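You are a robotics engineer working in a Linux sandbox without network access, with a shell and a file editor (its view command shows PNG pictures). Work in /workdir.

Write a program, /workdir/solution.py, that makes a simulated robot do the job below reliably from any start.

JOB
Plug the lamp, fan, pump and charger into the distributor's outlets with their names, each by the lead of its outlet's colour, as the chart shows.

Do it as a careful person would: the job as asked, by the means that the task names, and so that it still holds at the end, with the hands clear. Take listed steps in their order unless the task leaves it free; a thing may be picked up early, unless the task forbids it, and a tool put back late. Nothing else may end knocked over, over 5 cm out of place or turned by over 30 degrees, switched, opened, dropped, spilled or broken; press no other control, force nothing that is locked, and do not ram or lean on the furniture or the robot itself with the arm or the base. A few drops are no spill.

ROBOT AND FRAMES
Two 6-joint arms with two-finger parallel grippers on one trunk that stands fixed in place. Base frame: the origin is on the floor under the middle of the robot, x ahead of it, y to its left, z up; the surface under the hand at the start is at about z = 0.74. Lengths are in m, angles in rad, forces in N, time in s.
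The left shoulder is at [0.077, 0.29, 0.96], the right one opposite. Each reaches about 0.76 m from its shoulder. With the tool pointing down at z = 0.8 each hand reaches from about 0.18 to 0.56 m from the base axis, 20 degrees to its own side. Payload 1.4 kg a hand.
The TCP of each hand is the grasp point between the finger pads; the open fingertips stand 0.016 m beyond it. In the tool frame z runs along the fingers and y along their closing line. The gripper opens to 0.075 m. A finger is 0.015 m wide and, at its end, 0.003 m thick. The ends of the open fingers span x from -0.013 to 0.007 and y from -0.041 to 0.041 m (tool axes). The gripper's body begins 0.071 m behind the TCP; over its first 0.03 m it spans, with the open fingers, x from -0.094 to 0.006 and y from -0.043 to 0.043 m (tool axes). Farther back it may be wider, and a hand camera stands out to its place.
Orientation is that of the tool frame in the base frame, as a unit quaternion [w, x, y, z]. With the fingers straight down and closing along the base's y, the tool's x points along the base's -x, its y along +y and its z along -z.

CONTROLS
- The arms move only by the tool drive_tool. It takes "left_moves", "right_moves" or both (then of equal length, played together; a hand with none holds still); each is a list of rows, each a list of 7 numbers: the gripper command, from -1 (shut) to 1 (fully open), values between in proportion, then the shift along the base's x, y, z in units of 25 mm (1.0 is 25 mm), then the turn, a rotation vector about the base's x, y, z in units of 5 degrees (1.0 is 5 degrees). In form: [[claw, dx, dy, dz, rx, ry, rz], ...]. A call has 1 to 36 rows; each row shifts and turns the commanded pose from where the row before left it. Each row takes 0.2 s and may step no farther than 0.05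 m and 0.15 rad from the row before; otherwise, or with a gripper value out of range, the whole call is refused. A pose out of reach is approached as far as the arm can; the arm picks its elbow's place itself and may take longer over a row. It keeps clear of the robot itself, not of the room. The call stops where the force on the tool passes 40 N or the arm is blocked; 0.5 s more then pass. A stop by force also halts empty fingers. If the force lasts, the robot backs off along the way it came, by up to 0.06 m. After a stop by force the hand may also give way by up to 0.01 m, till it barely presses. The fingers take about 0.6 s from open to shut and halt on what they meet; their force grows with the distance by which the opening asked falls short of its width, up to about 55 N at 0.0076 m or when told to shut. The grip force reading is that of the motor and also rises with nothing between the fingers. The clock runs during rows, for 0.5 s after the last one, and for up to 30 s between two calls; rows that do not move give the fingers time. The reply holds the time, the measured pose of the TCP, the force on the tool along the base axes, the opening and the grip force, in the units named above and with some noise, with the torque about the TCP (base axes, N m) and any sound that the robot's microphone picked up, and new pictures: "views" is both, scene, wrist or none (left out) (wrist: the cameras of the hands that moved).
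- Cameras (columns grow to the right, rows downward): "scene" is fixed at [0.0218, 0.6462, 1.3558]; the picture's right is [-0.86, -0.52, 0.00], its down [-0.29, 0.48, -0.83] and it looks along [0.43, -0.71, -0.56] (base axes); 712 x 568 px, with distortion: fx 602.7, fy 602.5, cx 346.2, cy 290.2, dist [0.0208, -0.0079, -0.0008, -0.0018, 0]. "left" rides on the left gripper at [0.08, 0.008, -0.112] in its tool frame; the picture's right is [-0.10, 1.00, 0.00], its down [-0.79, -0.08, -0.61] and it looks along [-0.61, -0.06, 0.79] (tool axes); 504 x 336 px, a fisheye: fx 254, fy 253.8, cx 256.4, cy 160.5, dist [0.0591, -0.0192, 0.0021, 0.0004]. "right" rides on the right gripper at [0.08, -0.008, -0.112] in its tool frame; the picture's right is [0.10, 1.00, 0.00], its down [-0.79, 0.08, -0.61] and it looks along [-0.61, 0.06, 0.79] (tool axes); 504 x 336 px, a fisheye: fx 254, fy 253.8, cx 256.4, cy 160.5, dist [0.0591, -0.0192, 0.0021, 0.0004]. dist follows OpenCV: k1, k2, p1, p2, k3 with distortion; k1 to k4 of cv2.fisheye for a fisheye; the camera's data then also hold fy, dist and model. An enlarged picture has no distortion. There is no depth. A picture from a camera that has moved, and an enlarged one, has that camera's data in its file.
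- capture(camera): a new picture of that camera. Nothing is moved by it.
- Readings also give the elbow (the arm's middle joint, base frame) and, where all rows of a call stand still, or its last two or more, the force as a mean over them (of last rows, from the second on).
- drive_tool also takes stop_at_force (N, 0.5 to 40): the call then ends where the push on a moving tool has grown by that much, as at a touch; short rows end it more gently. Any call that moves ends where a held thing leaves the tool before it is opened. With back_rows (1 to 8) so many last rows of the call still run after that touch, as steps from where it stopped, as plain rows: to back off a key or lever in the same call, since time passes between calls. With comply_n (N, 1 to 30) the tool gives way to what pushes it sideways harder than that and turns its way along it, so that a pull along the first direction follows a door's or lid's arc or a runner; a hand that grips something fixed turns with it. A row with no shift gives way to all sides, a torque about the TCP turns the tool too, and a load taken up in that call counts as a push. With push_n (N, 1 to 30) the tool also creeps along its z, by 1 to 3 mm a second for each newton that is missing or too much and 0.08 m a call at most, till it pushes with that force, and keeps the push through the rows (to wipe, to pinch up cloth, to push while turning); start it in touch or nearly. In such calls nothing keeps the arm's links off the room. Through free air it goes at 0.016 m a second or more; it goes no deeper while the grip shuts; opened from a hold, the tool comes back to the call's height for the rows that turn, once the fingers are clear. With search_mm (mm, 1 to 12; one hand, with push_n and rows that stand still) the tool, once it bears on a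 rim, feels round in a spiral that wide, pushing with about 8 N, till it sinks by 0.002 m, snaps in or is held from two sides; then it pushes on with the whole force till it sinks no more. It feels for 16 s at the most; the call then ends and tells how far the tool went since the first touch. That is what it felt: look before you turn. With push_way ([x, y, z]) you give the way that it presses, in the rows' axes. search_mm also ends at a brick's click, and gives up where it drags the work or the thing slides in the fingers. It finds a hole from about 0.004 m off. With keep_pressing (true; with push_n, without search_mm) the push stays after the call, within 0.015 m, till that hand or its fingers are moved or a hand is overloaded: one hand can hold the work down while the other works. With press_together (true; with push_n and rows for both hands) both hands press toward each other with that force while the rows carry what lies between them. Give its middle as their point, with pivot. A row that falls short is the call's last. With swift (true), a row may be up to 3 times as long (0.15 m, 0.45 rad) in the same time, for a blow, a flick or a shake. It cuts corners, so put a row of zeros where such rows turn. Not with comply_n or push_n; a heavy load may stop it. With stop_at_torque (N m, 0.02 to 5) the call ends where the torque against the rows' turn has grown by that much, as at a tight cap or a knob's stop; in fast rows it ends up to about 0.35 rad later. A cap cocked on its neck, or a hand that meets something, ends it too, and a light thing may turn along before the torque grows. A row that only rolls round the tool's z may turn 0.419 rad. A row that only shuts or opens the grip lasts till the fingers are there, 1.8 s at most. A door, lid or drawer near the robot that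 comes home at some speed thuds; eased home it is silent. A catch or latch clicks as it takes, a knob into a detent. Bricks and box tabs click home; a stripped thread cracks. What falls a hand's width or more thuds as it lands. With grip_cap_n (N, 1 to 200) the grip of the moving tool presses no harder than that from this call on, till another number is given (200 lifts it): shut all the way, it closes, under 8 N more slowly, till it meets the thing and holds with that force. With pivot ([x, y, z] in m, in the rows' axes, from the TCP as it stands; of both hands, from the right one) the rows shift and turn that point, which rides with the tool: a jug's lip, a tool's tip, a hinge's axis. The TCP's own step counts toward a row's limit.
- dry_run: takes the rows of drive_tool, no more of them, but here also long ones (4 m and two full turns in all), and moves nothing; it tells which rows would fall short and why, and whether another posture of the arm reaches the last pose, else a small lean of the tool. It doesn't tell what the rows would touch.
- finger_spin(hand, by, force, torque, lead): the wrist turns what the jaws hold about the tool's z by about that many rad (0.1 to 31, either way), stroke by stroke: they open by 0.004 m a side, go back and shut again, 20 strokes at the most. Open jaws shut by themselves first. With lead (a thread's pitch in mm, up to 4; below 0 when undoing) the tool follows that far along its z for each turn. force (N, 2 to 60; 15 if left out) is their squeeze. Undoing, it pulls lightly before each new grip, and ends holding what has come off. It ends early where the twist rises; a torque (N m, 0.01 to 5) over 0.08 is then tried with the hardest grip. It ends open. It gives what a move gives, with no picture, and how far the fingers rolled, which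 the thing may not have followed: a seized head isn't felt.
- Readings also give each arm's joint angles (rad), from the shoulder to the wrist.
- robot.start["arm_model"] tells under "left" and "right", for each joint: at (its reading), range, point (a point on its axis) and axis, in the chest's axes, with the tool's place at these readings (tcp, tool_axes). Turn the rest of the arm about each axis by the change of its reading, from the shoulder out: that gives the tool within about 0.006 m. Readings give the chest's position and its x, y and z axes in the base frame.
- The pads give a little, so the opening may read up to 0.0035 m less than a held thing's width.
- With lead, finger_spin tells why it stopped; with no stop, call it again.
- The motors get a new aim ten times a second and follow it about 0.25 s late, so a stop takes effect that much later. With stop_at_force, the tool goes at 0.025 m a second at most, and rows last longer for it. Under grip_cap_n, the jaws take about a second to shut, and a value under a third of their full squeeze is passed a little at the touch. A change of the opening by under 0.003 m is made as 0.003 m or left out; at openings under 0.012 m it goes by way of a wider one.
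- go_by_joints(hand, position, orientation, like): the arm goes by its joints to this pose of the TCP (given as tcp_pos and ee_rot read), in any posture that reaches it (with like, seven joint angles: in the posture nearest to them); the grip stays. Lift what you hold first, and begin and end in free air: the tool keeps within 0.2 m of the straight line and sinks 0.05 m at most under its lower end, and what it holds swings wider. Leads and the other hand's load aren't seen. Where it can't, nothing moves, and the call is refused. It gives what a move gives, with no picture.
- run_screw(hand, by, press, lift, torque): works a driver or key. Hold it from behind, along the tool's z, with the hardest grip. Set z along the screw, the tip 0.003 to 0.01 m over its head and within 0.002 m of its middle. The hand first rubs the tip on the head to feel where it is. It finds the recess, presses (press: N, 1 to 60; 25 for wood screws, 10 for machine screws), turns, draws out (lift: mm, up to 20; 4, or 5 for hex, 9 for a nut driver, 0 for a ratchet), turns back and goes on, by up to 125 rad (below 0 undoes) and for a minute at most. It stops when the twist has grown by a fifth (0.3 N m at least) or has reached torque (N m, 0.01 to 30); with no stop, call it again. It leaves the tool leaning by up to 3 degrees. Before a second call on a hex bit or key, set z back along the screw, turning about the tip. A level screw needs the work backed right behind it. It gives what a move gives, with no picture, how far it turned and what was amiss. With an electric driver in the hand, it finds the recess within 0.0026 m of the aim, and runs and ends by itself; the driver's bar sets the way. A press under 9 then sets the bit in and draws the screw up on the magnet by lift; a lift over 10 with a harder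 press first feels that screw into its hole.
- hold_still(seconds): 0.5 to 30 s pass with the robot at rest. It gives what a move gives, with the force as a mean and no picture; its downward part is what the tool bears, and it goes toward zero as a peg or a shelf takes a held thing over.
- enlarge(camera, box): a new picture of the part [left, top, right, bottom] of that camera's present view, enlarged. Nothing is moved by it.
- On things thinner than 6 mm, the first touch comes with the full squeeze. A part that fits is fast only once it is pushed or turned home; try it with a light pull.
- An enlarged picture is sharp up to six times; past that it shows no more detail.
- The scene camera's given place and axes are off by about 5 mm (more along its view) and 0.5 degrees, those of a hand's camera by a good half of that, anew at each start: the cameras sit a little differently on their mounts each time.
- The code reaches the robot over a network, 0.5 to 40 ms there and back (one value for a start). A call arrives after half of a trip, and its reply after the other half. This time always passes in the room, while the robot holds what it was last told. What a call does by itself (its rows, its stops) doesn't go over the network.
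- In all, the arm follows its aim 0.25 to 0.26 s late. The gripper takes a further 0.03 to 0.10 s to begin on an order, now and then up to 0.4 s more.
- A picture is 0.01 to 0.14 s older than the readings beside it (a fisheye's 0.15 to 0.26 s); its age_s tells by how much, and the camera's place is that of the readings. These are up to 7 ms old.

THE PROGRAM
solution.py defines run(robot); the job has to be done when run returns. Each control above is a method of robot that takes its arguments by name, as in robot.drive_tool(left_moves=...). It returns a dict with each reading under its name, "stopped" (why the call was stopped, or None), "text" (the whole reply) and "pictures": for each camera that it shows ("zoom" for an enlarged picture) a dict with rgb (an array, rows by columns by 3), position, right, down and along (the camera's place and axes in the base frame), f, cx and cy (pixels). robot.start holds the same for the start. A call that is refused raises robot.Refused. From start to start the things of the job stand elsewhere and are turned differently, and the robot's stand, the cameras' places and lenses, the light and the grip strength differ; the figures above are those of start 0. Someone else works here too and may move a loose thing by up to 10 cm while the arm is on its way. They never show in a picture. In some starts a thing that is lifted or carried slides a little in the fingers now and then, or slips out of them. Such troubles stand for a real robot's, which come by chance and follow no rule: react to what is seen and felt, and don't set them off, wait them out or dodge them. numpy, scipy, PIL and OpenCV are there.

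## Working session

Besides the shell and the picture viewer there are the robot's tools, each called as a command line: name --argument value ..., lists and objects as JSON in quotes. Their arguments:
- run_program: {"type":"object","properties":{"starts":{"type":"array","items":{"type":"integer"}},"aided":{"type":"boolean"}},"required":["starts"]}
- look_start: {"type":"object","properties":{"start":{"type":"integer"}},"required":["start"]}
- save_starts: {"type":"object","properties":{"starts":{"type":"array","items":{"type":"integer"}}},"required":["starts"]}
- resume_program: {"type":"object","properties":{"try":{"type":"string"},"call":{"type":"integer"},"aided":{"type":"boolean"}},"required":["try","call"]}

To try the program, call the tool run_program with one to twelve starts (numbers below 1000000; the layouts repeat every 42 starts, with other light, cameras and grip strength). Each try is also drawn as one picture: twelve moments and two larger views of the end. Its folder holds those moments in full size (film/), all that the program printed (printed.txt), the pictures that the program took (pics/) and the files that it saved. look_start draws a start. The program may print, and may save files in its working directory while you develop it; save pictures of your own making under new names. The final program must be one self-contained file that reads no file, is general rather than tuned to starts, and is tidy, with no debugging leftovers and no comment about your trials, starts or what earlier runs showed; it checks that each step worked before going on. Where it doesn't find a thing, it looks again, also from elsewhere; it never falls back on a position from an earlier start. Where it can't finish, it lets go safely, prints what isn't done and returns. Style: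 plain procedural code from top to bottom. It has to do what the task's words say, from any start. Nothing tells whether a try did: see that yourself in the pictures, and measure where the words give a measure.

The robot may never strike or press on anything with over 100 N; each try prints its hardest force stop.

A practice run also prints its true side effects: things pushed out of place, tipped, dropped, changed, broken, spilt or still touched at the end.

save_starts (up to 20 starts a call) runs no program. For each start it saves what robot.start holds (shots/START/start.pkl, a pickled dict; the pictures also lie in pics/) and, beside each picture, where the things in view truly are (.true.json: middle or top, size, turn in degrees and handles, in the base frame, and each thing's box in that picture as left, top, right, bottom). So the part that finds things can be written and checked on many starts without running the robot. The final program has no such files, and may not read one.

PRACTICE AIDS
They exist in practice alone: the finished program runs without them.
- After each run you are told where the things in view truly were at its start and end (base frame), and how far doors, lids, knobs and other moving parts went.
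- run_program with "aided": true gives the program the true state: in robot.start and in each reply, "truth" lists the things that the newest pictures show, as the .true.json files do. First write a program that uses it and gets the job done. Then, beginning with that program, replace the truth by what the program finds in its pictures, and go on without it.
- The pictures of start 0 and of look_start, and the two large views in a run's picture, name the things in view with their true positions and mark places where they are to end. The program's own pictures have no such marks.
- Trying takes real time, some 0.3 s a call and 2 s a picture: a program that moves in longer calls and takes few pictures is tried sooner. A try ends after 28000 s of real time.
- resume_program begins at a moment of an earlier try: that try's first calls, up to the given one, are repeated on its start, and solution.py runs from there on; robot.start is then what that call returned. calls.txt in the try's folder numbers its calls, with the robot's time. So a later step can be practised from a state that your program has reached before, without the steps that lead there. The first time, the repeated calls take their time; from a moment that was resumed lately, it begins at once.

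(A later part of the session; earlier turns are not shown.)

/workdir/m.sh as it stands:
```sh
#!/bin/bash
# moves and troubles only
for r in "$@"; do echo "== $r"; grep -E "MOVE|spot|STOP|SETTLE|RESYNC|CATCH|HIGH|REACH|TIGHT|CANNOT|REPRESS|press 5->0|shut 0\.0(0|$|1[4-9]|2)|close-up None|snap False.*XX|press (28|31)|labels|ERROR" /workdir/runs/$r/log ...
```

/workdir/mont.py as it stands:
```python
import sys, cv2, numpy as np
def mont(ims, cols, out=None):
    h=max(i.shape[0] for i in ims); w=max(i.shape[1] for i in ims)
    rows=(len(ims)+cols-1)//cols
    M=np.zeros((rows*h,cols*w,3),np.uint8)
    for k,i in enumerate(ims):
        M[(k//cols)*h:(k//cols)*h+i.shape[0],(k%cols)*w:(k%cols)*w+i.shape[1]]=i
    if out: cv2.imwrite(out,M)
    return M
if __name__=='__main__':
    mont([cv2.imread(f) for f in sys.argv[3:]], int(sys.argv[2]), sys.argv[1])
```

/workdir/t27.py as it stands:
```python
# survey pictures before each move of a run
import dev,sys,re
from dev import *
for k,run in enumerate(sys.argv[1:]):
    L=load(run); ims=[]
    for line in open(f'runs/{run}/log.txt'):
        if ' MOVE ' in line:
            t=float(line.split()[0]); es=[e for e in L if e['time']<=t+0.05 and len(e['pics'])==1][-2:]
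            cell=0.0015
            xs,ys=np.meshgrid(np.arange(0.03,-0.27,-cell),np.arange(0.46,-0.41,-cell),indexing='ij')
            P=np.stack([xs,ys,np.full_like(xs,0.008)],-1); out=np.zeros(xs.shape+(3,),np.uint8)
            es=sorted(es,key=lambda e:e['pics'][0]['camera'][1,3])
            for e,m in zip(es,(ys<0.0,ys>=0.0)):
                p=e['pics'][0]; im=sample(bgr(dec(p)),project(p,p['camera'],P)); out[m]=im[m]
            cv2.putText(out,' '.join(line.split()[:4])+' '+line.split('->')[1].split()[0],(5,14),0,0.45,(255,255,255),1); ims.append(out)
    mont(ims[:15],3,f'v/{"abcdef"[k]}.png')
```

run_program --starts '[8,3,22,13,33,6]' --aided true

```text
start 8: the program ran to its end; ended at 635 s after 404 calls; force stops 0; side effects: none; picture: runs/023_start8/film.png
truly, at the start (base frame, m): yellow lead middle [0.372, -0.173, 0.744]; yellow plug middle [0.409, -0.301, 0.747], turned -159.0 degrees; yellow plug middle [0.448, -0.281, 0.747], turned -154.0 degrees; green lead middle [0.458, 0.258, 0.743]; green plug middle [0.462, 0.357, 0.747], turned 25.0 degrees; green plug middle [0.503, 0.376, 0.747], turned 25.0 degrees; blue lead middle [0.275, 0.162, 0.742]; blue plug middle [0.314, 0.289, 0.747], turned -27.0 degrees; blue plug middle [0.354, 0.268, 0.747], turned -27.0 degrees; red lead middle [0.325, -0.129, 0.743]; red plug middle [0.303, -0.261, 0.747], turned 179.0 degrees; red plug middle [0.339, -0.259, 0.747], turned 179.0 degrees; walnut wedge middle [0.457, 0.455, 0.751], turned 0.0 degrees
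truly, at the end (base frame, m): yellow lead middle [0.386, 0.148, 0.772]; yellow plug middle [0.469, 0.07, 0.776], turned 48.0 degrees; yellow plug middle [0.469, 0.3, 0.776], turned 175.0 degrees; green lead middle [0.39, 0.078, 0.754]; green plug middle [0.469, -0.05, 0.776], turned -90.0 degrees; green plug middle [0.469, 0.18, 0.776], turned -90.0 degrees; blue lead middle [0.347, -0.064, 0.756]; blue plug middle [0.469, 0.03, 0.775], turned -89.0 degrees; blue plug middle [0.469, -0.16, 0.776], turned -90.0 degrees; red lead middle [0.359, -0.138, 0.763]; red plug middle [0.468, -0.279, 0.776], turned -80.0 degrees; red plug middle [0.469, -0.01, 0.776], turned -90.0 degrees; step ladder middle [0.337, -0.714, 0.957], turned -90.0 degrees; walnut wedge middle [0.457, 0.455, 0.751], turned 0.0 degrees; oak guard rail middle [0.345, 0.62, 0.744], turned -90.0 degrees; white shelf strip middle [0.5, 0.53, 0.776], turned 0.0 degrees

start 3: the program ran to its end; ended at 675 s after 438 calls; force stops 0; side effects: none; picture: runs/023_start3/film.png
truly, at the start (base frame, m): yellow lead middle [0.338, -0.185, 0.743]; yellow plug middle [0.387, -0.308, 0.747], turned -148.0 degrees; yellow plug middle [0.426, -0.285, 0.747], turned -148.0 degrees; green lead middle [0.452, 0.243, 0.743]; green plug middle [0.487, 0.325, 0.747], turned 24.0 degrees; green plug middle [0.528, 0.343, 0.747], turned 24.0 degrees; blue lead middle [0.285, 0.104, 0.743]; blue plug middle [0.308, 0.235, 0.747], turned -20.0 degrees; blue plug middle [0.35, 0.22, 0.747], turned -20.0 degrees; red lead middle [0.277, -0.194, 0.744]; red plug middle [0.288, -0.328, 0.747], turned -165.0 degrees; red plug middle [0.331, -0.315, 0.747], turned -165.0 degrees
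truly, at the end (base frame, m): yellow lead middle [0.352, 0.135, 0.754]; yellow plug middle [0.469, 0.02, 0.776], turned -90.0 degrees; yellow plug middle [0.469, 0.25, 0.776], turned -90.0 degrees; green lead middle [0.397, 0.032, 0.755]; green plug middle [0.469, -0.1, 0.776], turned -90.0 degrees; green plug middle [0.469, 0.13, 0.776], turned -90.0 degrees; blue lead middle [0.347, -0.114, 0.755]; blue plug middle [0.469, -0.02, 0.776], turned -90.0 degrees; blue plug middle [0.469, -0.21, 0.776], turned -91.0 degrees; red lead middle [0.359, -0.194, 0.758]; red plug middle [0.468, -0.33, 0.776], turned -90.0 degrees; red plug middle [0.469, -0.06, 0.776], turned -90.0 degrees; oak guard rail middle [0.345, 0.57, 0.744], turned -90.0 degrees; walnut wedge middle [0.457, 0.405, 0.751], turned 0.0 degrees; white shelf strip middle [0.5, 0.48, 0.776], turned 0.0 degrees; step ladder middle [0.337, -0.764, 0.957], turned -90.0 degrees

start 22: the program ran to its end; ended at 1127 s after 449 calls; force stops 0; side effects: none; picture: runs/023_start22/film.png
truly, at the start (base frame, m): yellow lead middle [0.338, -0.278, 0.744]; yellow plug middle [0.246, -0.375, 0.747], turned 146.0 degrees; yellow plug middle [0.284, -0.398, 0.747], turned 148.0 degrees; green lead middle [0.445, -0.234, 0.744]; green plug middle [0.525, -0.131, 0.747], turned -44.0 degrees; green plug middle [0.557, -0.161, 0.747], turned -47.0 degrees; blue lead middle [0.465, -0.046, 0.743]; blue plug middle [0.59, -0.002, 0.747], turned -80.0 degrees; blue plug middle [0.598, -0.046, 0.747], turned -80.0 degrees; red lead middle [0.238, -0.439, 0.743]; red plug middle [0.122, -0.504, 0.747], turned 129.0 degrees; red plug middle [0.15, -0.539, 0.747], turned 129.0 degrees
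truly, at the end (base frame, m): yellow lead middle [0.352, -0.227, 0.749]; yellow plug middle [0.268, -0.333, 0.747], turned -48.0 degrees; yellow plug middle [0.255, -0.309, 0.747], turned -40.0 degrees; green lead middle [0.377, -0.213, 0.768]; green plug middle [0.529, -0.204, 0.776], turned 116.0 degrees; green plug middle [0.367, -0.366, 0.777], turned 45.0 degrees; blue lead middle [0.465, -0.046, 0.743]; blue plug middle [0.59, -0.002, 0.747], turned -80.0 degrees; blue plug middle [0.598, -0.046, 0.747], turned -80.0 degrees; red lead middle [0.301, -0.434, 0.771]; red plug middle [0.238, -0.365, 0.747], turned 120.0 degrees; red plug middle [0.323, -0.398, 0.752], turned -17.0 degrees
Not done: the yellow lead is not plugged into its outlet.
Not done: the yellow lead is not plugged into its device.
Not done: the blue lead is not plugged into its outlet.
Not done: the blue lead is not plugged into its device.
Not done: the red lead is not plugged into its outlet.
Not done: the red lead is not plugged into its device.

start 13: the program ran to its end; ended at 1704 s after 806 calls; force stops 0; side effects: none; picture: runs/023_start13/film.png
truly, at the start (base frame, m): yellow lead middle [0.371, -0.217, 0.744]; yellow plug middle [0.402, -0.346, 0.747], turned -156.0 degrees; yellow plug middle [0.445, -0.328, 0.747], turned -161.0 degrees; green lead middle [0.386, 0.05, 0.743]; green plug middle [0.382, 0.183, 0.747], turned -8.0 degrees; green plug middle [0.427, 0.176, 0.747], turned -8.0 degrees; blue lead middle [0.301, -0.03, 0.743]; blue plug middle [0.275, 0.101, 0.747], turned 1.0 degrees; blue plug middle [0.32, 0.102, 0.747], turned 1.0 degrees; red lead middle [0.354, -0.208, 0.745]; red plug middle [0.297, -0.329, 0.747],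 turned 162.0 degrees; red plug middle [0.344, -0.34, 0.747], turned 162.0 degrees; walnut wedge middle [0.457, 0.355, 0.751], turned 0.0 degrees
truly, at the end (base frame, m): yellow lead middle [0.375, 0.034, 0.76]; yellow plug middle [0.468, -0.031, 0.776], turned -89.0 degrees; yellow plug middle [0.466, 0.199, 0.775], turned -87.0 degrees; green lead middle [0.365, -0.1, 0.771]; green plug middle [0.469, -0.15, 0.776], turned -90.0 degrees; green plug middle [0.405, -0.017, 0.758], turned -151.0 degrees; blue lead middle [0.319, -0.141, 0.733]; blue plug middle [0.212, -0.082, 0.594], turned -104.0 degrees; blue plug middle [0.469, -0.26, 0.776], turned -92.0 degrees; red lead middle [0.396, -0.217, 0.764]; red plug middle [0.468, -0.379, 0.776], turned -93.0 degrees; red plug middle [0.469, -0.11, 0.776], turned -90.0 degrees; oak guard rail middle [0.345, 0.52, 0.744], turned -90.0 degrees; walnut wedge middle [0.457, 0.355, 0.751], turned 0.0 degrees; white shelf strip middle [0.5, 0.43, 0.776], turned 0.0 degrees; white shelf strip middle [0.5, 0.485, 0.776], turned 0.0 degrees
Not done: the blue lead is not plugged into its outlet.
Not done: the green lead is not plugged into its device.

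start 33: the program ran to its end; ended at 1924 s after 899 calls; force stops 0; side effects: none; picture: runs/023_start33/film.png
truly, at the start (base frame, m): yellow lead middle [0.355, -0.106, 0.744]; yellow plug middle [0.408, -0.23, 0.747], turned -150.0 degrees; yellow plug middle [0.444, -0.204, 0.747], turned -150.0 degrees; green lead middle [0.424, 0.074, 0.743]; green plug middle [0.412, 0.206, 0.747], turned -5.0 degrees; green plug middle [0.457, 0.203, 0.747], turned -5.0 degrees; blue lead middle [0.327, 0.108, 0.743]; blue plug middle [0.283, 0.233, 0.747], turned 9.0 degrees; blue plug middle [0.328, 0.24, 0.747], turned 9.0 degrees; red lead middle [0.324, -0.12, 0.745]; red plug middle [0.31, -0.26, 0.747], turned 179.0 degrees; red plug middle [0.332, -0.241, 0.747], turned 170.0 degrees; walnut wedge middle [0.457, 0.455, 0.751], turned 0.0 degrees
truly, at the end (base frame, m): yellow lead middle [0.413, 0.151, 0.772]; yellow plug middle [0.469, 0.07, 0.776], turned 90.0 degrees; yellow plug middle [0.469, 0.3, 0.776], turned -119.0 degrees; green lead middle [0.394, 0.01, 0.776]; green plug middle [0.469, 0.179, 0.776], turned -87.0 degrees; green plug middle [0.468, -0.05, 0.775], turned 168.0 degrees; blue lead middle [0.293, -0.155, 0.697]; blue plug middle [0.25, -0.155, 0.496], turned -4.0 degrees; blue plug middle [0.469, -0.16, 0.777], turned -7.0 degrees; red lead middle [0.334, -0.133, 0.752]; red plug middle [0.214, -0.082, 0.621], turned 69.0 degrees; red plug middle [0.469, -0.279, 0.776], turned -92.0 degrees; step ladder middle [0.337, -0.714, 0.957], turned -90.0 degrees
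Not done: the blue lead is not plugged into its outlet.
Not done: the red lead is not plugged into its outlet.

start 6: the program ran to its end; ended at 1787 s after 862 calls; force stops 0; side effects: none; picture: runs/023_start6/film.png
truly, at the start (base frame, m): yellow lead middle [0.422, -0.077, 0.744]; yellow plug middle [0.412, -0.193, 0.747], turned -162.0 degrees; yellow plug middle [0.455, -0.219, 0.747], turned -173.0 degrees; green lead middle [0.419, 0.033, 0.744]; green plug middle [0.393, 0.159, 0.747], turned -7.0 degrees; green plug middle [0.44, 0.167, 0.747], turned 8.0 degrees; blue lead middle [0.319, 0.139, 0.743]; blue plug middle [0.292, 0.269, 0.747], turned 2.0 degrees; blue plug middle [0.337, 0.271, 0.747], turned 2.0 degrees; red lead middle [0.315, -0.167, 0.743]; red plug middle [0.283, -0.296, 0.747], turned 176.0 degrees; red plug middle [0.327, -0.299, 0.747], turned 176.0 degrees
truly, at the end (base frame, m): yellow lead middle [0.422, 0.084, 0.753]; yellow plug middle [0.469, 0.02, 0.776], turned 28.0 degrees; yellow plug middle [0.469, 0.25, 0.776], turned -89.0 degrees; green lead middle [0.42, 0.004, 0.759]; green plug middle [0.468, -0.099, 0.776], turned -93.0 degrees; green plug middle [0.469, 0.13, 0.776], turned -89.0 degrees; blue lead middle [0.442, -0.205, 0.781]; blue plug middle [0.373, -0.366, 0.75], turned 76.0 degrees; blue plug middle [0.468, -0.022, 0.776], turned -86.0 degrees; red lead middle [0.294, -0.32, 0.703]; red plug middle [0.244, -0.324, 0.504], turned 164.0 degrees; red plug middle [0.468, -0.33, 0.776], turned -89.0 degrees; oak guard rail middle [0.345, 0.57, 0.744], turned -90.0 degrees; walnut wedge middle [0.457, 0.405, 0.751], turned 0.0 degrees; step ladder middle [0.337, -0.764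, 0.957], turned -90.0 degrees; white shelf strip middle [0.5, 0.48, 0.776], turned 0.0 degrees
Not done: the blue lead is not plugged into its device.
Not done: the red lead is not plugged into its outlet.
```

```bash
cd /workdir; sed -i 's/grep -E "MOVE|/grep -E "MOVE|CROSS|UNFOLD|/' m.sh; ./m.sh 023_start22 023_start13 | cut -c1-125; rm -f v/*.png; python3 t27.py 023_start22 023_start13 023_start33 023_start6
```

```text
== 023_start22
 22.8 labels (0, 2, 3, 1) margin 0.88
 26.6 TIGHT [(-0.17, 'right', 0.45), (-0.17, 'right', 0.55), (-0.29, 'right', 0.45), (-0.29, 'right', 0.35)]
 38.8 CROSS yellow/green CROSS green/yellow
 38.8 right red (-48,-335,6.4 h-93) -> -0.02 c1.68
 143.6 right red (-108,-300,7.3 h-62) -> None [0.0, 0.15, -0.3, -0.008] c2.93
 171.0 close-up None
 188.8 right red (-108,-300,6.7 h-63) -> None [2.842, 0.45, -0.5, 0.0] c4.17
 215.5 REACH right hand out of reach, approached as far as the arm can: row 1 (row 1: the arm would meet the robot's body; sh
 216.2 REACH right hand out of reach, approached as far as the arm can: row 1 (row 1: the arm would meet the robot's body; sh
 216.9 REACH right hand out of reach, approached as far as the arm can: row 1 (row 1: the arm would meet the robot's body; sh
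 216.9 SETTLE failed 3 [ 0.3 -0.8 -9.6]
 229.9 right red (-108,-300,6.9 h-63) -> None [0.0, -0.2, -0.3, -0.032] c4.92
 246.1 REACH right hand out of reach, approached as far as the arm can: row 15 (row 15: the arm would meet the robot's body; 
 246.1 CATCH UP right [ 0.029 0.062 -0.13 -0.006 -0.004 -0.045] ["right hand out of reach, approached as far as the arm can: 
 246.8 REACH right hand out of reach, approached as far as the arm can: row 1 (row 1: the arm would meet the robot's body; sh
 246.8 RESYNC right [ 0.057 0.123 -0.258 -0.013 -0.007 -0.09 ]
 287.9 right green (-24,221,5.4 h84) -> -0.06 [0.0, 0.45, -0.3, -0.008] c1.21
 398.4 right green (-92,218,6.0 h70) -> 0.17 c0.31
 457.7 press 5->0 depth 5.9 F [0.1, -0.2, -0.1] snap False
 519.6 right red-CORD (-132,-40,6.0 h15) -> None [0.0, 0.15, 0.0, 0.0] c3.50
 547.4 shut 0.0034
 549.1 spot (-80,60,7.0 h37)
 549.1 HIGH carry
 570.0 right red (-102,-202,6.0 h-79) -> -0.29 [0.0, 0.35, -0.3, -0.008] roll 0.4 c3.77
 604.2 REACH right hand out of reach, approached as far as the arm can: row 4 (row 4: the arm would meet the robot's body; sh
 605.0 REACH right hand out of reach, approached as far as the arm can: row 1 (row 1: the arm would meet the robot's body; sh
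 605.0 SETTLE failed 2 [ -0. 0.7 -15.9]
 605.7 REACH right hand out of reach, approached as far as the arm can: row 1 (row 1: the arm would meet the robot's body; sh
 606.8 spot (-80,-270,7.0 h-91)
 606.8 RESYNC right [-0.006 -0.002 -0.001 -0.022 0.018 0.003]
 631.7 right red (-82,-278,5.7 h-64) -> -0.29 [0.0, 0.35, -0.3, -0.008] roll 0.4 c4.43
 649.4 REACH right hand out of reach, approached as far as the arm can: row 2 (row 2: the arm would meet the robot's body; sh
 652.4 REACH right hand out of reach, approached as far as the arm can: row 1 (row 1: the arm would meet the robot's body; sh
 652.4 SETTLE failed 1 [ 5.6 4.5 -38. ]
 665.9 right red (-48,-137,8.7 h85) -> -0.29 roll 0.55 c3.54
 688.8 right red (-84,-273,6.2 h-67) -> None [0.0, 0.45, -0.3, -0.032] c3.74
 693.9 STOP right row 8 (right hand): the arm was blocked (arm near the robot's body)
 704.7 right red (-84,-271,7.1 h-65) -> None [2.842, 0.45, -0.3, 0.0] c4.39
 730.3 spot (-80,-150,7.0 h-45)
 750.6 right red (-105,-133,7.2 h-122) -> None [3.142, -0.2, 0.0, 0.0] c3.98
 783.0 spot (-80,-180,7.0 h-45)
 805.7 right red (-99,-173,6.5 h-85) -> -0.29 [0.0, 0.35, 0.0, -0.008] roll 0.4 c3.62
 830.6 REACH right hand out of reach, approached as far as the arm can: row 1 (row 1: the arm would meet the robot's body; sh
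 834.0 REACH right hand out of reach, approached as far as the arm can: row 1 (row 1: the arm would meet the robot's body; sh
 834.8 REACH right hand out of reach, approached as far as the arm can: row 1 (row 1: the arm would meet the robot's body; sh
 835.5 REACH right hand out of reach, approached as far as the arm can: row 1 (row 1: the arm would meet the robot's body; sh
 837.0 shut 0.0
 840.7 RESYNC right [-0.004 -0.005 0.001 0.002 -0.002 -0.036]
 853.5 right red (-98,-177,6.8 h-85) -> None [3.142, 0.15, 0.0, 0.0] c3.57
 880.5 spot (-80,-150,7.0 h-45)
 902.7 right red (-107,-149,6.9 h-105) -> None [0.3, 0.45, -0.5, -0.008] c3.74
 928.0 shut 0.0
 967.2 right green (1,119,6.7 h48) -> None [0.0, 0.45, 0.0, -0.05] c3.59
1000.1 shut 0.0014
1002.8 spot (-80,-30,7.0 h-45)
1025.7 right green (-76,-22,5.9 h-70) -> -0.06 [0.2, 0.35, 0.0, -0.008] c0.69
1093.2 right yellow (-114,-94,6.5 h-95) -> 0.29 [0.4, 0.45, -0.3, -0.008] roll 0.4 c3.79
1119.2 shut 0.0
== 023_start13
 27.0 labels (0, 2, 3, 1) margin 0.91
 30.9 TIGHT []
 42.0 CROSS yellow/red CROSS red/yellow
 42.0 right red (-140,-250,6.0 h-107) -> -0.02 c0.12
 106.8 right red (-180,-212,6.6 h-110) -> -0.29 [0.2, ] c0.42
 177.5 right green (-57,266,5.8 h80) -> -0.06 [-0.2, 0.55, 0.0, -0.008] c0.69
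 208.7 right green (-101,272,5.9 h80) -> -0.06 [0.0, 0.55, 0.0, -0.008] c1.52
 280.6 left green (-95,159,6.3 h71) -> 0.17 [0.0, 0.35, 0.0, -0.008] c0.24
 340.0 right blue (-164,192,6.6 h90) -> -0.17 c0.04
 437.2 right blue-CORD (-176,-166,6.0 h0) -> None [0.0, 0.15, 0.0, 0.0] c3.50
 463.9 shut 0.0022
 465.6 spot (-140,-270,7.0 h-91)
 465.6 HIGH carry
 488.4 right blue (-208,-263,6.4 h45) -> 0.02 [0.0, 0.55, 0.0, -0.008] c0.41
 549.6 right yellow (-31,-255,8.2 h-53) -> 0.29 [0.0, 0.55, 0.0, -0.008] roll 0.55 c2.00
 614.9 right yellow (-81,-129,9.1 h-73) -> 0.06 c0.82
 635.0 shut 0.018
 650.4 left yellow (-80,-122,6.9 h-74) -> 0.06 [0.2, 0.55, 0.0, -0.008] c1.77
 765.8 left blue-CORD (-198,-16,6.0 h-165) -> None [0.0, 0.45, 0.0, 0.0] c5.00
 794.5 shut 0.0019
 796.4 spot (-140,150,7.0 h-119)
 796.4 HIGH carry
 810.0 STOP left row 4 (left hand): the held thing left the tool
 819.1 right blue (-175,150,7.1 h-66) -> -0.17 [0.4, ] c1.44
 862.6 press 5->0 depth -1.7 F [-0.5, 0.1, -0.1] snap False
 946.0 right blue-CORD (-176,-166,6.0 h-15) -> None [0.0, 0.15, 0.0, 0.0] c6.50
 963.9 shut 0.0017
 965.7 spot (-110,-270,7.0 h-83)
 965.7 HIGH carry
 987.8 right blue (-199,-246,5.8 h41) -> 0.02 [0.2, ] c0.53
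1097.9 left blue (-198,20,7.2 h-163) -> None c6.49
1114.0 close-up None
1152.0 left blue-CORD (-200,12,6.0 h-150) -> None [0.0, 0.45, 0.0, 0.0] c8.00
1207.4 left blue-CORD (-168,14,6.0 h0) -> None [0.0, 0.15, 0.0, 0.0] c9.50
1232.6 shut 0.0012
1234.3 spot (-80,150,7.0 h-22)
1234.3 HIGH carry
1253.7 right blue (-130,135,6.7 h100) -> -0.17 c0.81
1274.1 HIGH carry
1330.2 REPRESS
1338.6 shut 0.0
1382.5 right green (-74,70,7.1 h117) -> 0.17 [-0.2, 0.55, -0.3, -0.008] c2.18
1397.9 close-up None
1445.9 left green (-75,75,5.2 h119) -> None [3.142, 0.45, 0.0, 0.0] c4.10
1473.1 SETTLE failed 3 [-3.3 0.5 -8.2]
1514.2 right green (-73,70,7.7 h119) -> None [3.142, 0.45, 0.0, 0.0] c4.46
1572.2 right blue (-90,-107,7.3 h115) -> 0.02 c4.43
1595.1 close-up None
1625.3 REPRESS
1632.5 shut 0.0
1676.5 left blue (-130,-41,9.3 h-54) -> 0.02 c4.58
1696.2 close-up None
```

View /workdir/v/b.png

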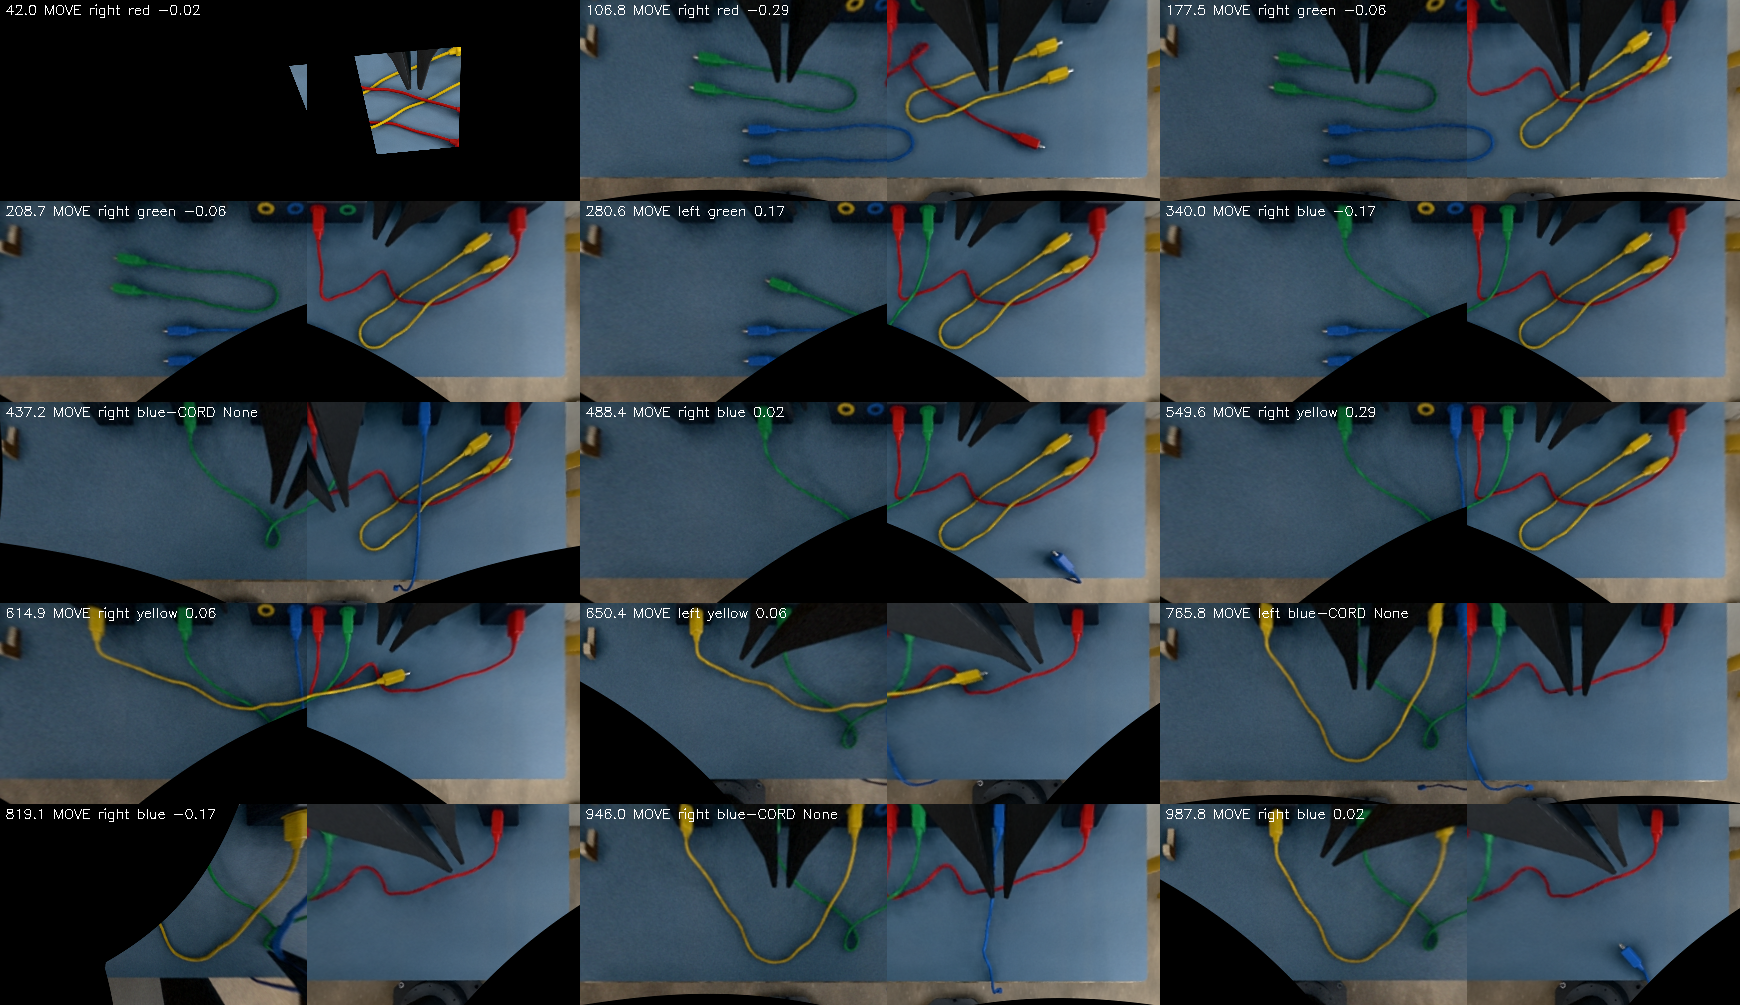

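```bash
cd /workdir && ./m.sh 023_start33 023_start6 | cut -c1-110 | awk '$1<900 || $1=="=="'; cat t29.py
```

```text
== 023_start33
 27.5 labels (0, 2, 3, 1) margin 0.90
 31.0 TIGHT []
 41.4 CROSS yellow/red CROSS red/yellow
 41.4 right red (-152,-250,6.5 h-97) -> -0.02 [0.0, 0.35, 0.0, -0.008] c0.49
 96.0 press 5->0 depth 3.6 F [-1.1, -1.1, 0.8] snap False
 127.5 right red (-174,-263,6.5 h-91) -> -0.29 c0.02
 190.3 left green (-26,194,5.4 h82) -> -0.06 [0.0, 0.45, -0.3, -0.008] c1.22
 256.2 left green (-94,197,6.2 h63) -> 0.17 c0.04
 313.7 right blue (-157,231,6.6 h98) -> -0.17 [-0.2, 0.55, 0.0, -0.008] c0.64
 365.8 REPRESS
 420.7 right blue-CORD (-188,-158,6.0 h0) -> None [0.0, 0.15, 0.0, 0.0] c3.50
 450.1 shut 0.0019
 451.8 spot (-80,-330,7.0 h-22)
 451.8 HIGH carry
 472.1 right blue (-192,-311,6.0 h32) -> 0.02 [0.4, ] c0.91
 498.2 HIGH carry
 535.0 right yellow (-40,-214,6.3 h-58) -> None [0.0, 0.15, 0.0, -0.008] c2.74
 558.3 spot (-110,90,7.0 h0)
 583.4 left yellow (-120,110,6.8 h13) -> 0.29 c1.25
 640.0 left yellow (-64,-168,6.6 h-51) -> 0.06 c0.78
 654.1 close-up None
 669.6 right yellow (-70,-160,8.2 h-54) -> 0.06 [0.0, 0.55, 0.0, -0.008] c1.76
 679.6 close-up None
 698.0 left yellow (-70,-137,6.7 h-45) -> 0.06 c1.10
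 704.1 close-up None
 719.1 right yellow (-64,-150,8.1 h-51) -> 0.06 [0.0, 0.55, 0.0, -0.008] c4.03
 724.4 close-up None
 737.5 left yellow (-65,-166,9.4 h-51) -> 0.06 c3.79
 759.4 shut 0.0182
 774.7 left yellow (-124,-136,9.2 h-85) -> 0.06 c1.59
 788.3 close-up None
 803.2 right yellow (-124,-143,6.2 h-84) -> 0.06 [0.2, 0.55, 0.0, -0.008] c2.83
 853.7 press 28.0->4.0 depth 5.4 F [-4.1, -0.1, 1.3] snap False
 857.6 press 31.0->4.0 depth 14.5 F [-1.4, 0.1, -1.0] snap True
== 023_start6
 27.7 labels (0, 2, 3, 1) margin 0.85
 31.3 TIGHT []
 43.3 CROSS yellow/green CROSS green/yellow
 43.3 right red (-157,-259,6.2 h-92) -> -0.02 c0.12
 99.7 press 5->0 depth 4.4 F [0.0, 1.0, -0.4] snap False
 173.5 left red-CORD (-188,-26,6.0 h-0) -> None [0.0, 0.15, 0.0, 0.0] c3.50
 209.1 shut 0.002
 210.8 spot (-80,120,7.0 h45)
 210.8 HIGH carry
 231.8 right red (-56,73,8.5 h-40) -> -0.29 c0.05
 256.6 shut 0.0173
 269.7 right red (-56,73,7.1 h-39) -> -0.29 c2.07
 299.1 HIGH carry
 339.9 CROSS yellow/green CROSS green/yellow
 339.9 right green (-97,209,6.1 h87) -> -0.06 c1.95
 402.0 left green (-26,192,6.3 h75) -> 0.17 [0.0, 0.45, -0.3, -0.008] c0.79
 461.2 left yellow (-29,-162,6.6 h-82) -> 0.29 [0.2, 0.55, 0.3, -0.008] c1.60
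 518.9 STOP left row 10 (left hand): the arm was blocked
 518.9 press 28.0->4.0 depth 10.3 F [0.9, -1.0, -4.4] snap True
 536.3 left yellow (-102,-136,6.6 h-89) -> 0.06 [0.0, 0.55, 0.0, -0.008] c0.30
 599.0 right blue (-147,312,6.0 h91) -> -0.17 [0.0, 0.55, -0.3, -0.008] c0.99
 680.6 right blue (-199,124,7.7 h83) -> 0.02 c0.14
 792.9 right red-CORD (-186,-296,6.0 h-0) -> None [0.0, 0.15, 0.0, 0.0] c5.00
 812.0 shut 0.0024
 813.7 spot (-110,-210,7.0 h68)
 813.7 HIGH carry
 813.7 RESYNC right [ 0.011 0.065 0.003 -0.019 -0.003 0.002]
 825.3 RESYNC right [ 0.06 -0.03 0.002 0.017 0.002 0.004]
 836.3 right red (-75,-249,6.4 h-30) -> -0.02 c0.12
import sys,glob,cv2
from mont import mont
ims=[]
for r in sys.argv[1:]:
    for f in sorted(glob.glob(f'runs/{r}/**/hoist_*.jpg',recursive=True)):
        im=cv2.imread(f)[0:520,100:620]; im=cv2.resize(im,(400,400)); cv2.putText(im,r[4:]+' '+f[-8:-4],(5,20),0,0.6,(255,255,255),2); ims.append(im)
mont(ims[:12],4,'v/h.png')
```

View /workdir/v/c.png

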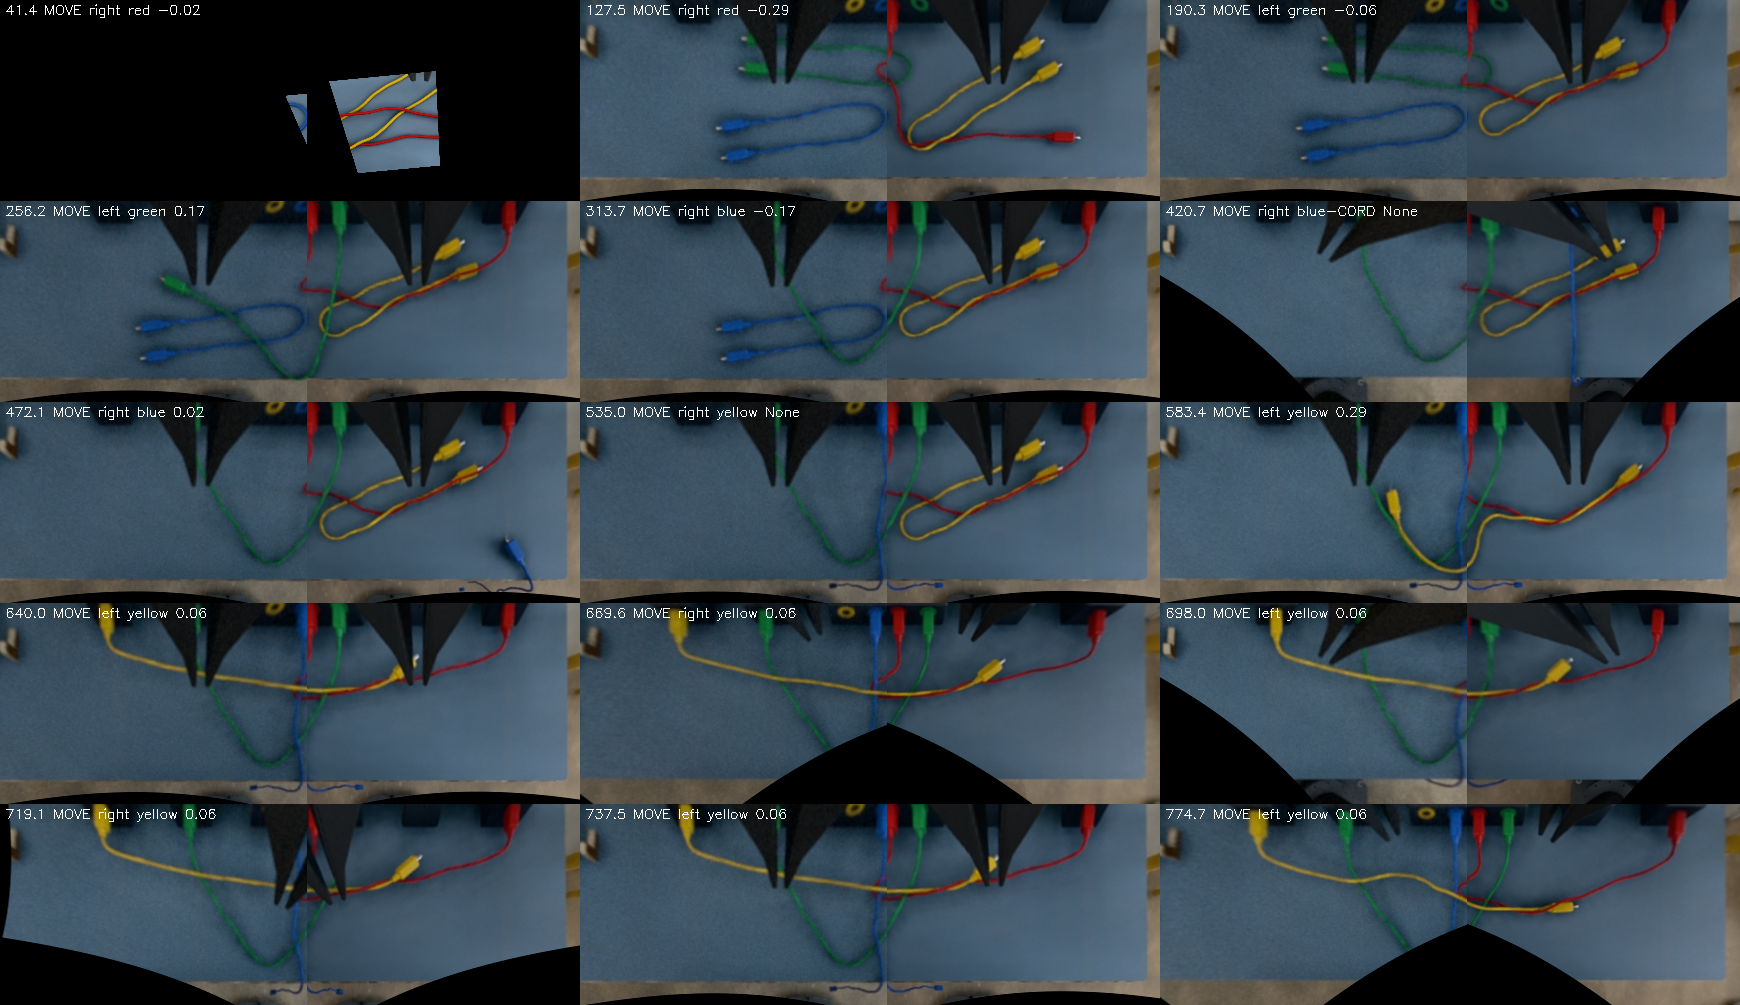

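View /workdir/v/d.png

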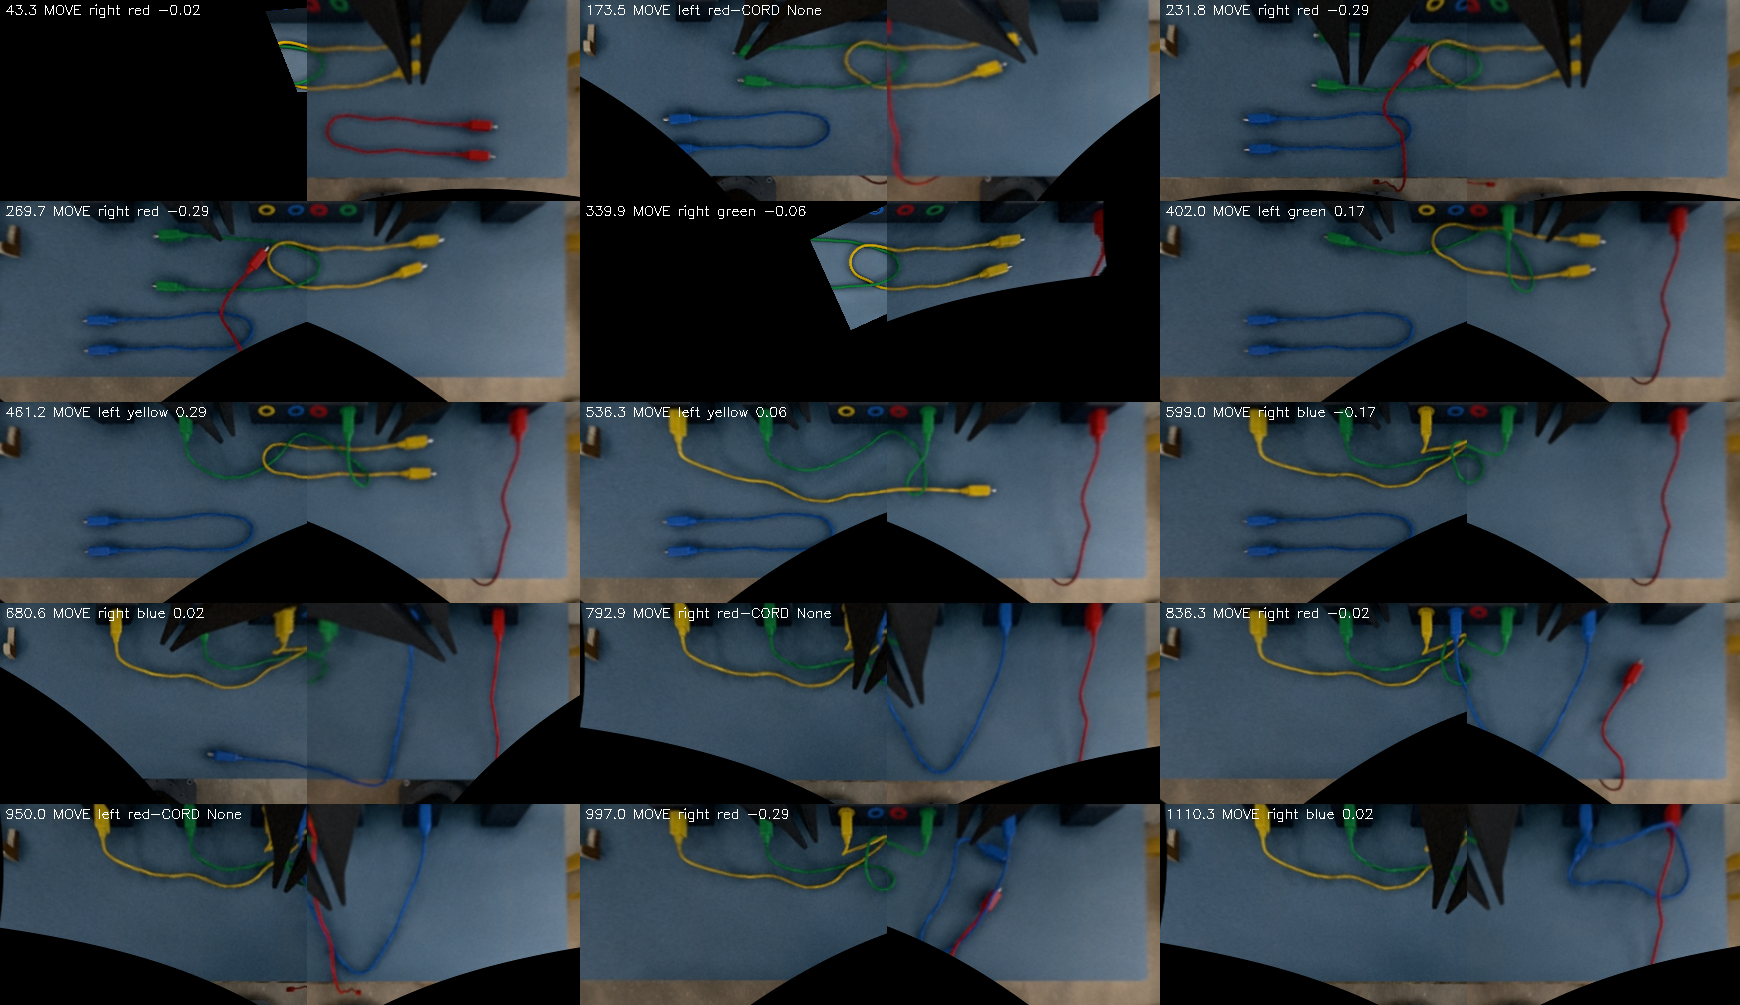

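```bash
cd /workdir && python3 t29.py 023_start6 023_start33 023_start13 && ls runs/023_start6/hoist* runs/023_start33/hoist* runs/023_start13/hoist* 2>/dev/null | tr '\n' ' '; grep HOIST runs/023_start{6,33,13}/log.txt | cut -c1-80
```

```text
runs/023_start13/hoist_0240.jpg runs/023_start13/hoist_0368.jpg runs/023_start13/hoist_0574.jpg runs/023_start33/hoist_0217.jpg runs/023_start33/hoist_0337.jpg runs/023_start33/hoist_0562.jpg runs/023_start33/hoist_0604.jpg runs/023_start6/hoist_0076.jpg runs/023_start6/hoist_0493.jpg runs/023_start6/hoist_0626.jpg runs/023_start6/log.txt:  72.5    HOIST [-0.12 -0.24  0.32]
runs/023_start6/log.txt: 490.5    HOIST [-0.07  -0.148  0.32 ]
runs/023_start6/log.txt: 623.2    HOIST [-0.12  0.26  0.32]
runs/023_start33/log.txt: 214.7    HOIST [-0.07   0.184  0.32 ]
runs/023_start33/log.txt: 333.7    HOIST [-0.12  0.22  0.32]
runs/023_start33/log.txt: 558.3    HOIST [-0.07  -0.206  0.32 ]
runs/023_start33/log.txt: 600.7    HOIST [-0.12   0.112  0.32 ]
runs/023_start13/log.txt: 236.7    HOIST [-0.107  0.258  0.32 ]
runs/023_start13/log.txt: 364.6    HOIST [-0.12   0.178  0.32 ]
runs/023_start13/log.txt: 571.0    HOIST [-0.07 -0.24  0.32]
```

View /workdir/v/h.png

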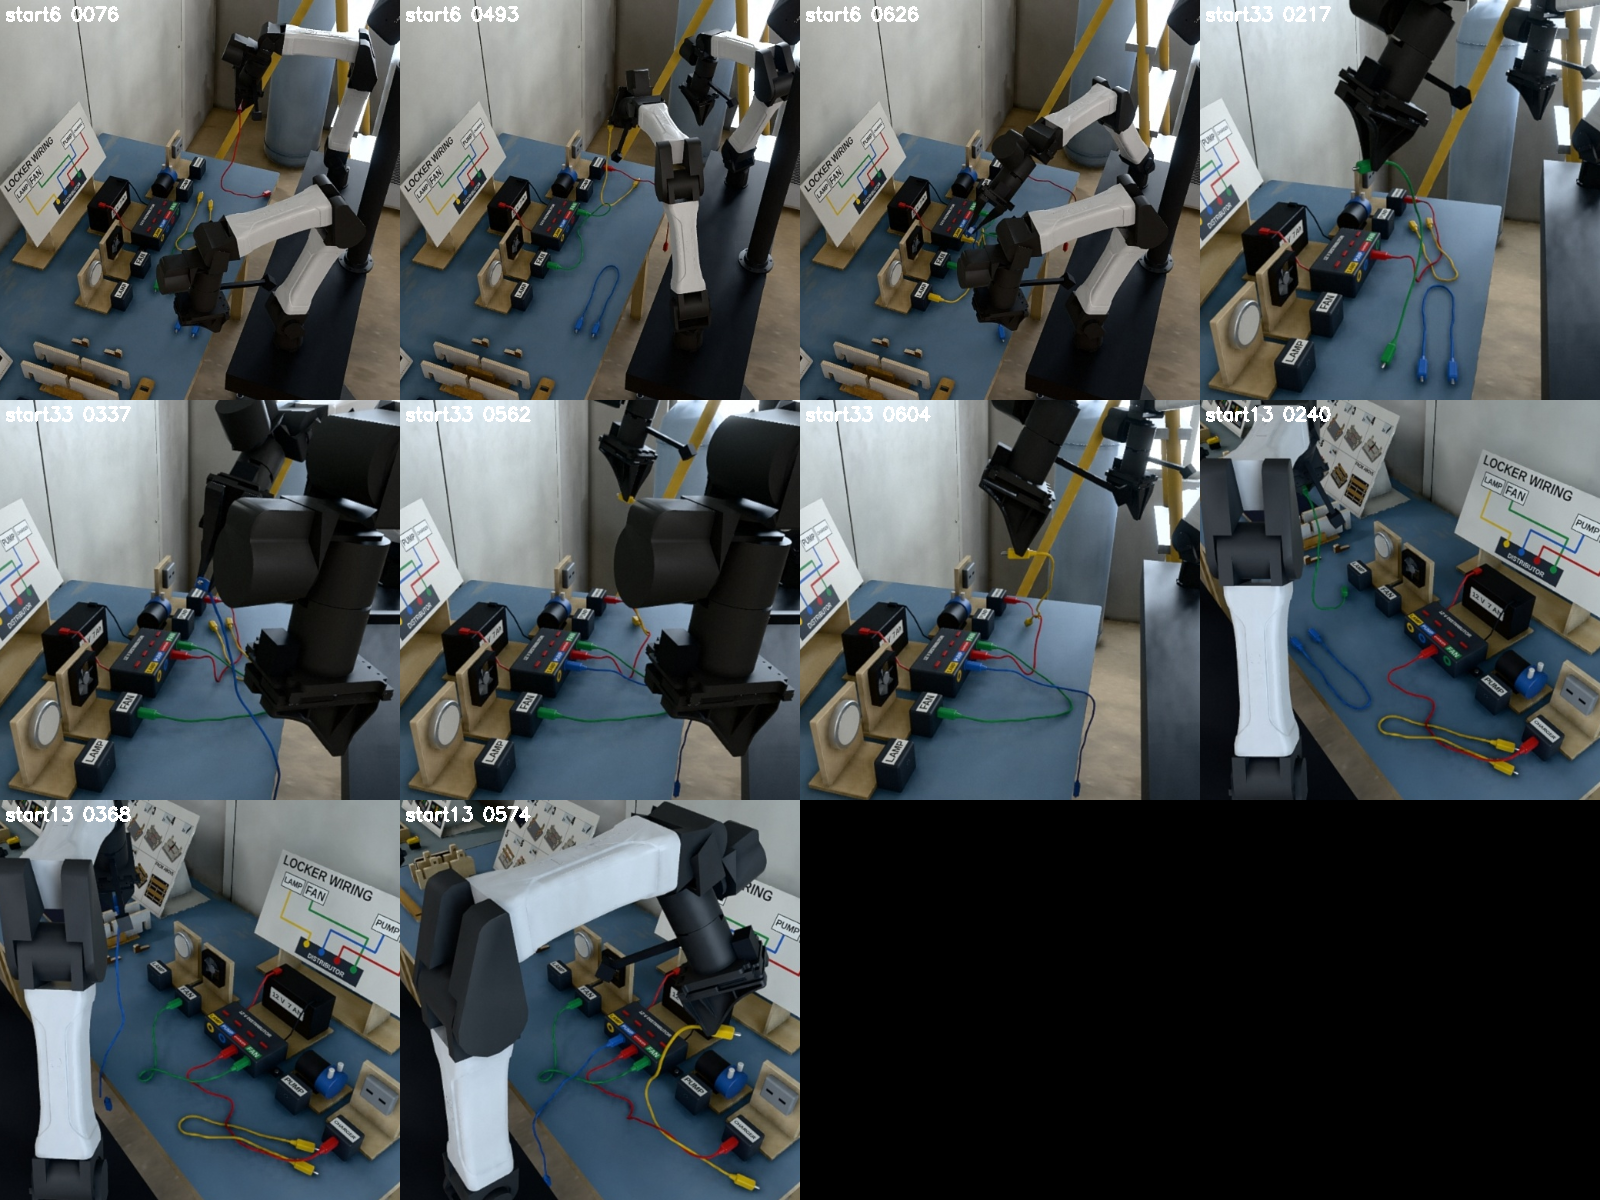

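```bash
cd /workdir && for r in runs/01[2-9]_* runs/02[013]_*; do [ -f $r/log.txt ] && echo "$(basename $r) moves $(grep -c MOVE $r/log.txt) t $(tail -1 $r/log.txt | cut -c1-6) notdone $(grep -c 'Not done' $r/printed.txt) $(grep -c Traceback $r/printed.txt) cord $(grep -c CORD $r/log.txt) None $(grep -c 'close-up None' $r/log.txt)"; done
```

```text
013_start13 moves 0 t   29.2 notdone 0 0 cord 0 None 0
013_start2 moves 0 t   43.6 notdone 0 0 cord 0 None 0
013_start22 moves 0 t   30.3 notdone 0 0 cord 0 None 0
013_start24 moves 0 t   33.3 notdone 0 0 cord 0 None 0
014_start0 moves 27 t  796.9 notdone 1 0 cord 0 None 12
015_start1 moves 16 t  672.9 notdone 1 0 cord 0 None 5
015_start13 moves 20 t  726.2 notdone 1 0 cord 0 None 7
015_start2 moves 25 t  738.0 notdone 2 0 cord 0 None 12
015_start24 moves 44 t 1595.0 notdone 3 0 cord 0 None 2
016_start1 moves 9 t  574.4 notdone 0 0 cord 0 None 0
016_start13 moves 9 t  523.6 notdone 0 0 cord 0 None 0
016_start2 moves 23 t  868.1 notdone 1 0 cord 0 None 16
016_start24 moves 12 t  673.0 notdone 0 0 cord 0 None 0
017_start10 moves 9 t  590.0 notdone 0 0 cord 0 None 0
017_start12 moves 34 t 1267.9 notdone 1 0 cord 0 None 7
017_start2 moves 34 t 1730.7 notdone 1 0 cord 0 None 16
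017_start21 moves 11 t  680.0 notdone 0 0 cord 0 None 0
017_start22 moves 8 t  749.8 notdone 1 0 cord 0 None 0
017_start26 moves 8 t  712.9 notdone 0 0 cord 0 None 0
017_start3 moves 28 t 1325.6 notdone 2 0 cord 0 None 4
017_start8 moves 3 t  230.0 notdone 7 0 cord 0 None 0
019_start12 moves 8 t  644.7 notdone 0 0 cord 0 None 0
019_start2 moves 8 t  582.0 notdone 0 0 cord 0 None 0
019_start22 moves 7 t  861.4 notdone 2 0 cord 0 None 0
019_start26 moves 8 t  579.8 notdone 0 0 cord 0 None 0
019_start3 moves 37 t 2535.1 notdone 3 0 cord 3 None 18
019_start8 moves 12 t  756.6 notdone 0 0 cord 0 None 1
020_start22 moves 0 t   25.0 notdone 0 0 cord 0 None 0
021_start3 moves 13 t  874.9 notdone 0 0 cord 0 None 0
021_start8 moves 18 t 1083.8 notdone 2 0 cord 2 None 8
023_start13 moves 24 t 1696.2 notdone 2 0 cord 5 None 4
023_start22 moves 19 t 1119.2 notdone 6 0 cord 1 None 1
023_start3 moves 9 t  671.8 notdone 0 0 cord 0 None 0
023_start33 moves 29 t 1919.4 notdone 2 0 cord 4 None 8
023_start6 moves 25 t 1780.5 notdone 2 0 cord 7 None 7
023_start8 moves 9 t  631.5 notdone 0 0 cord 0 None 0
```

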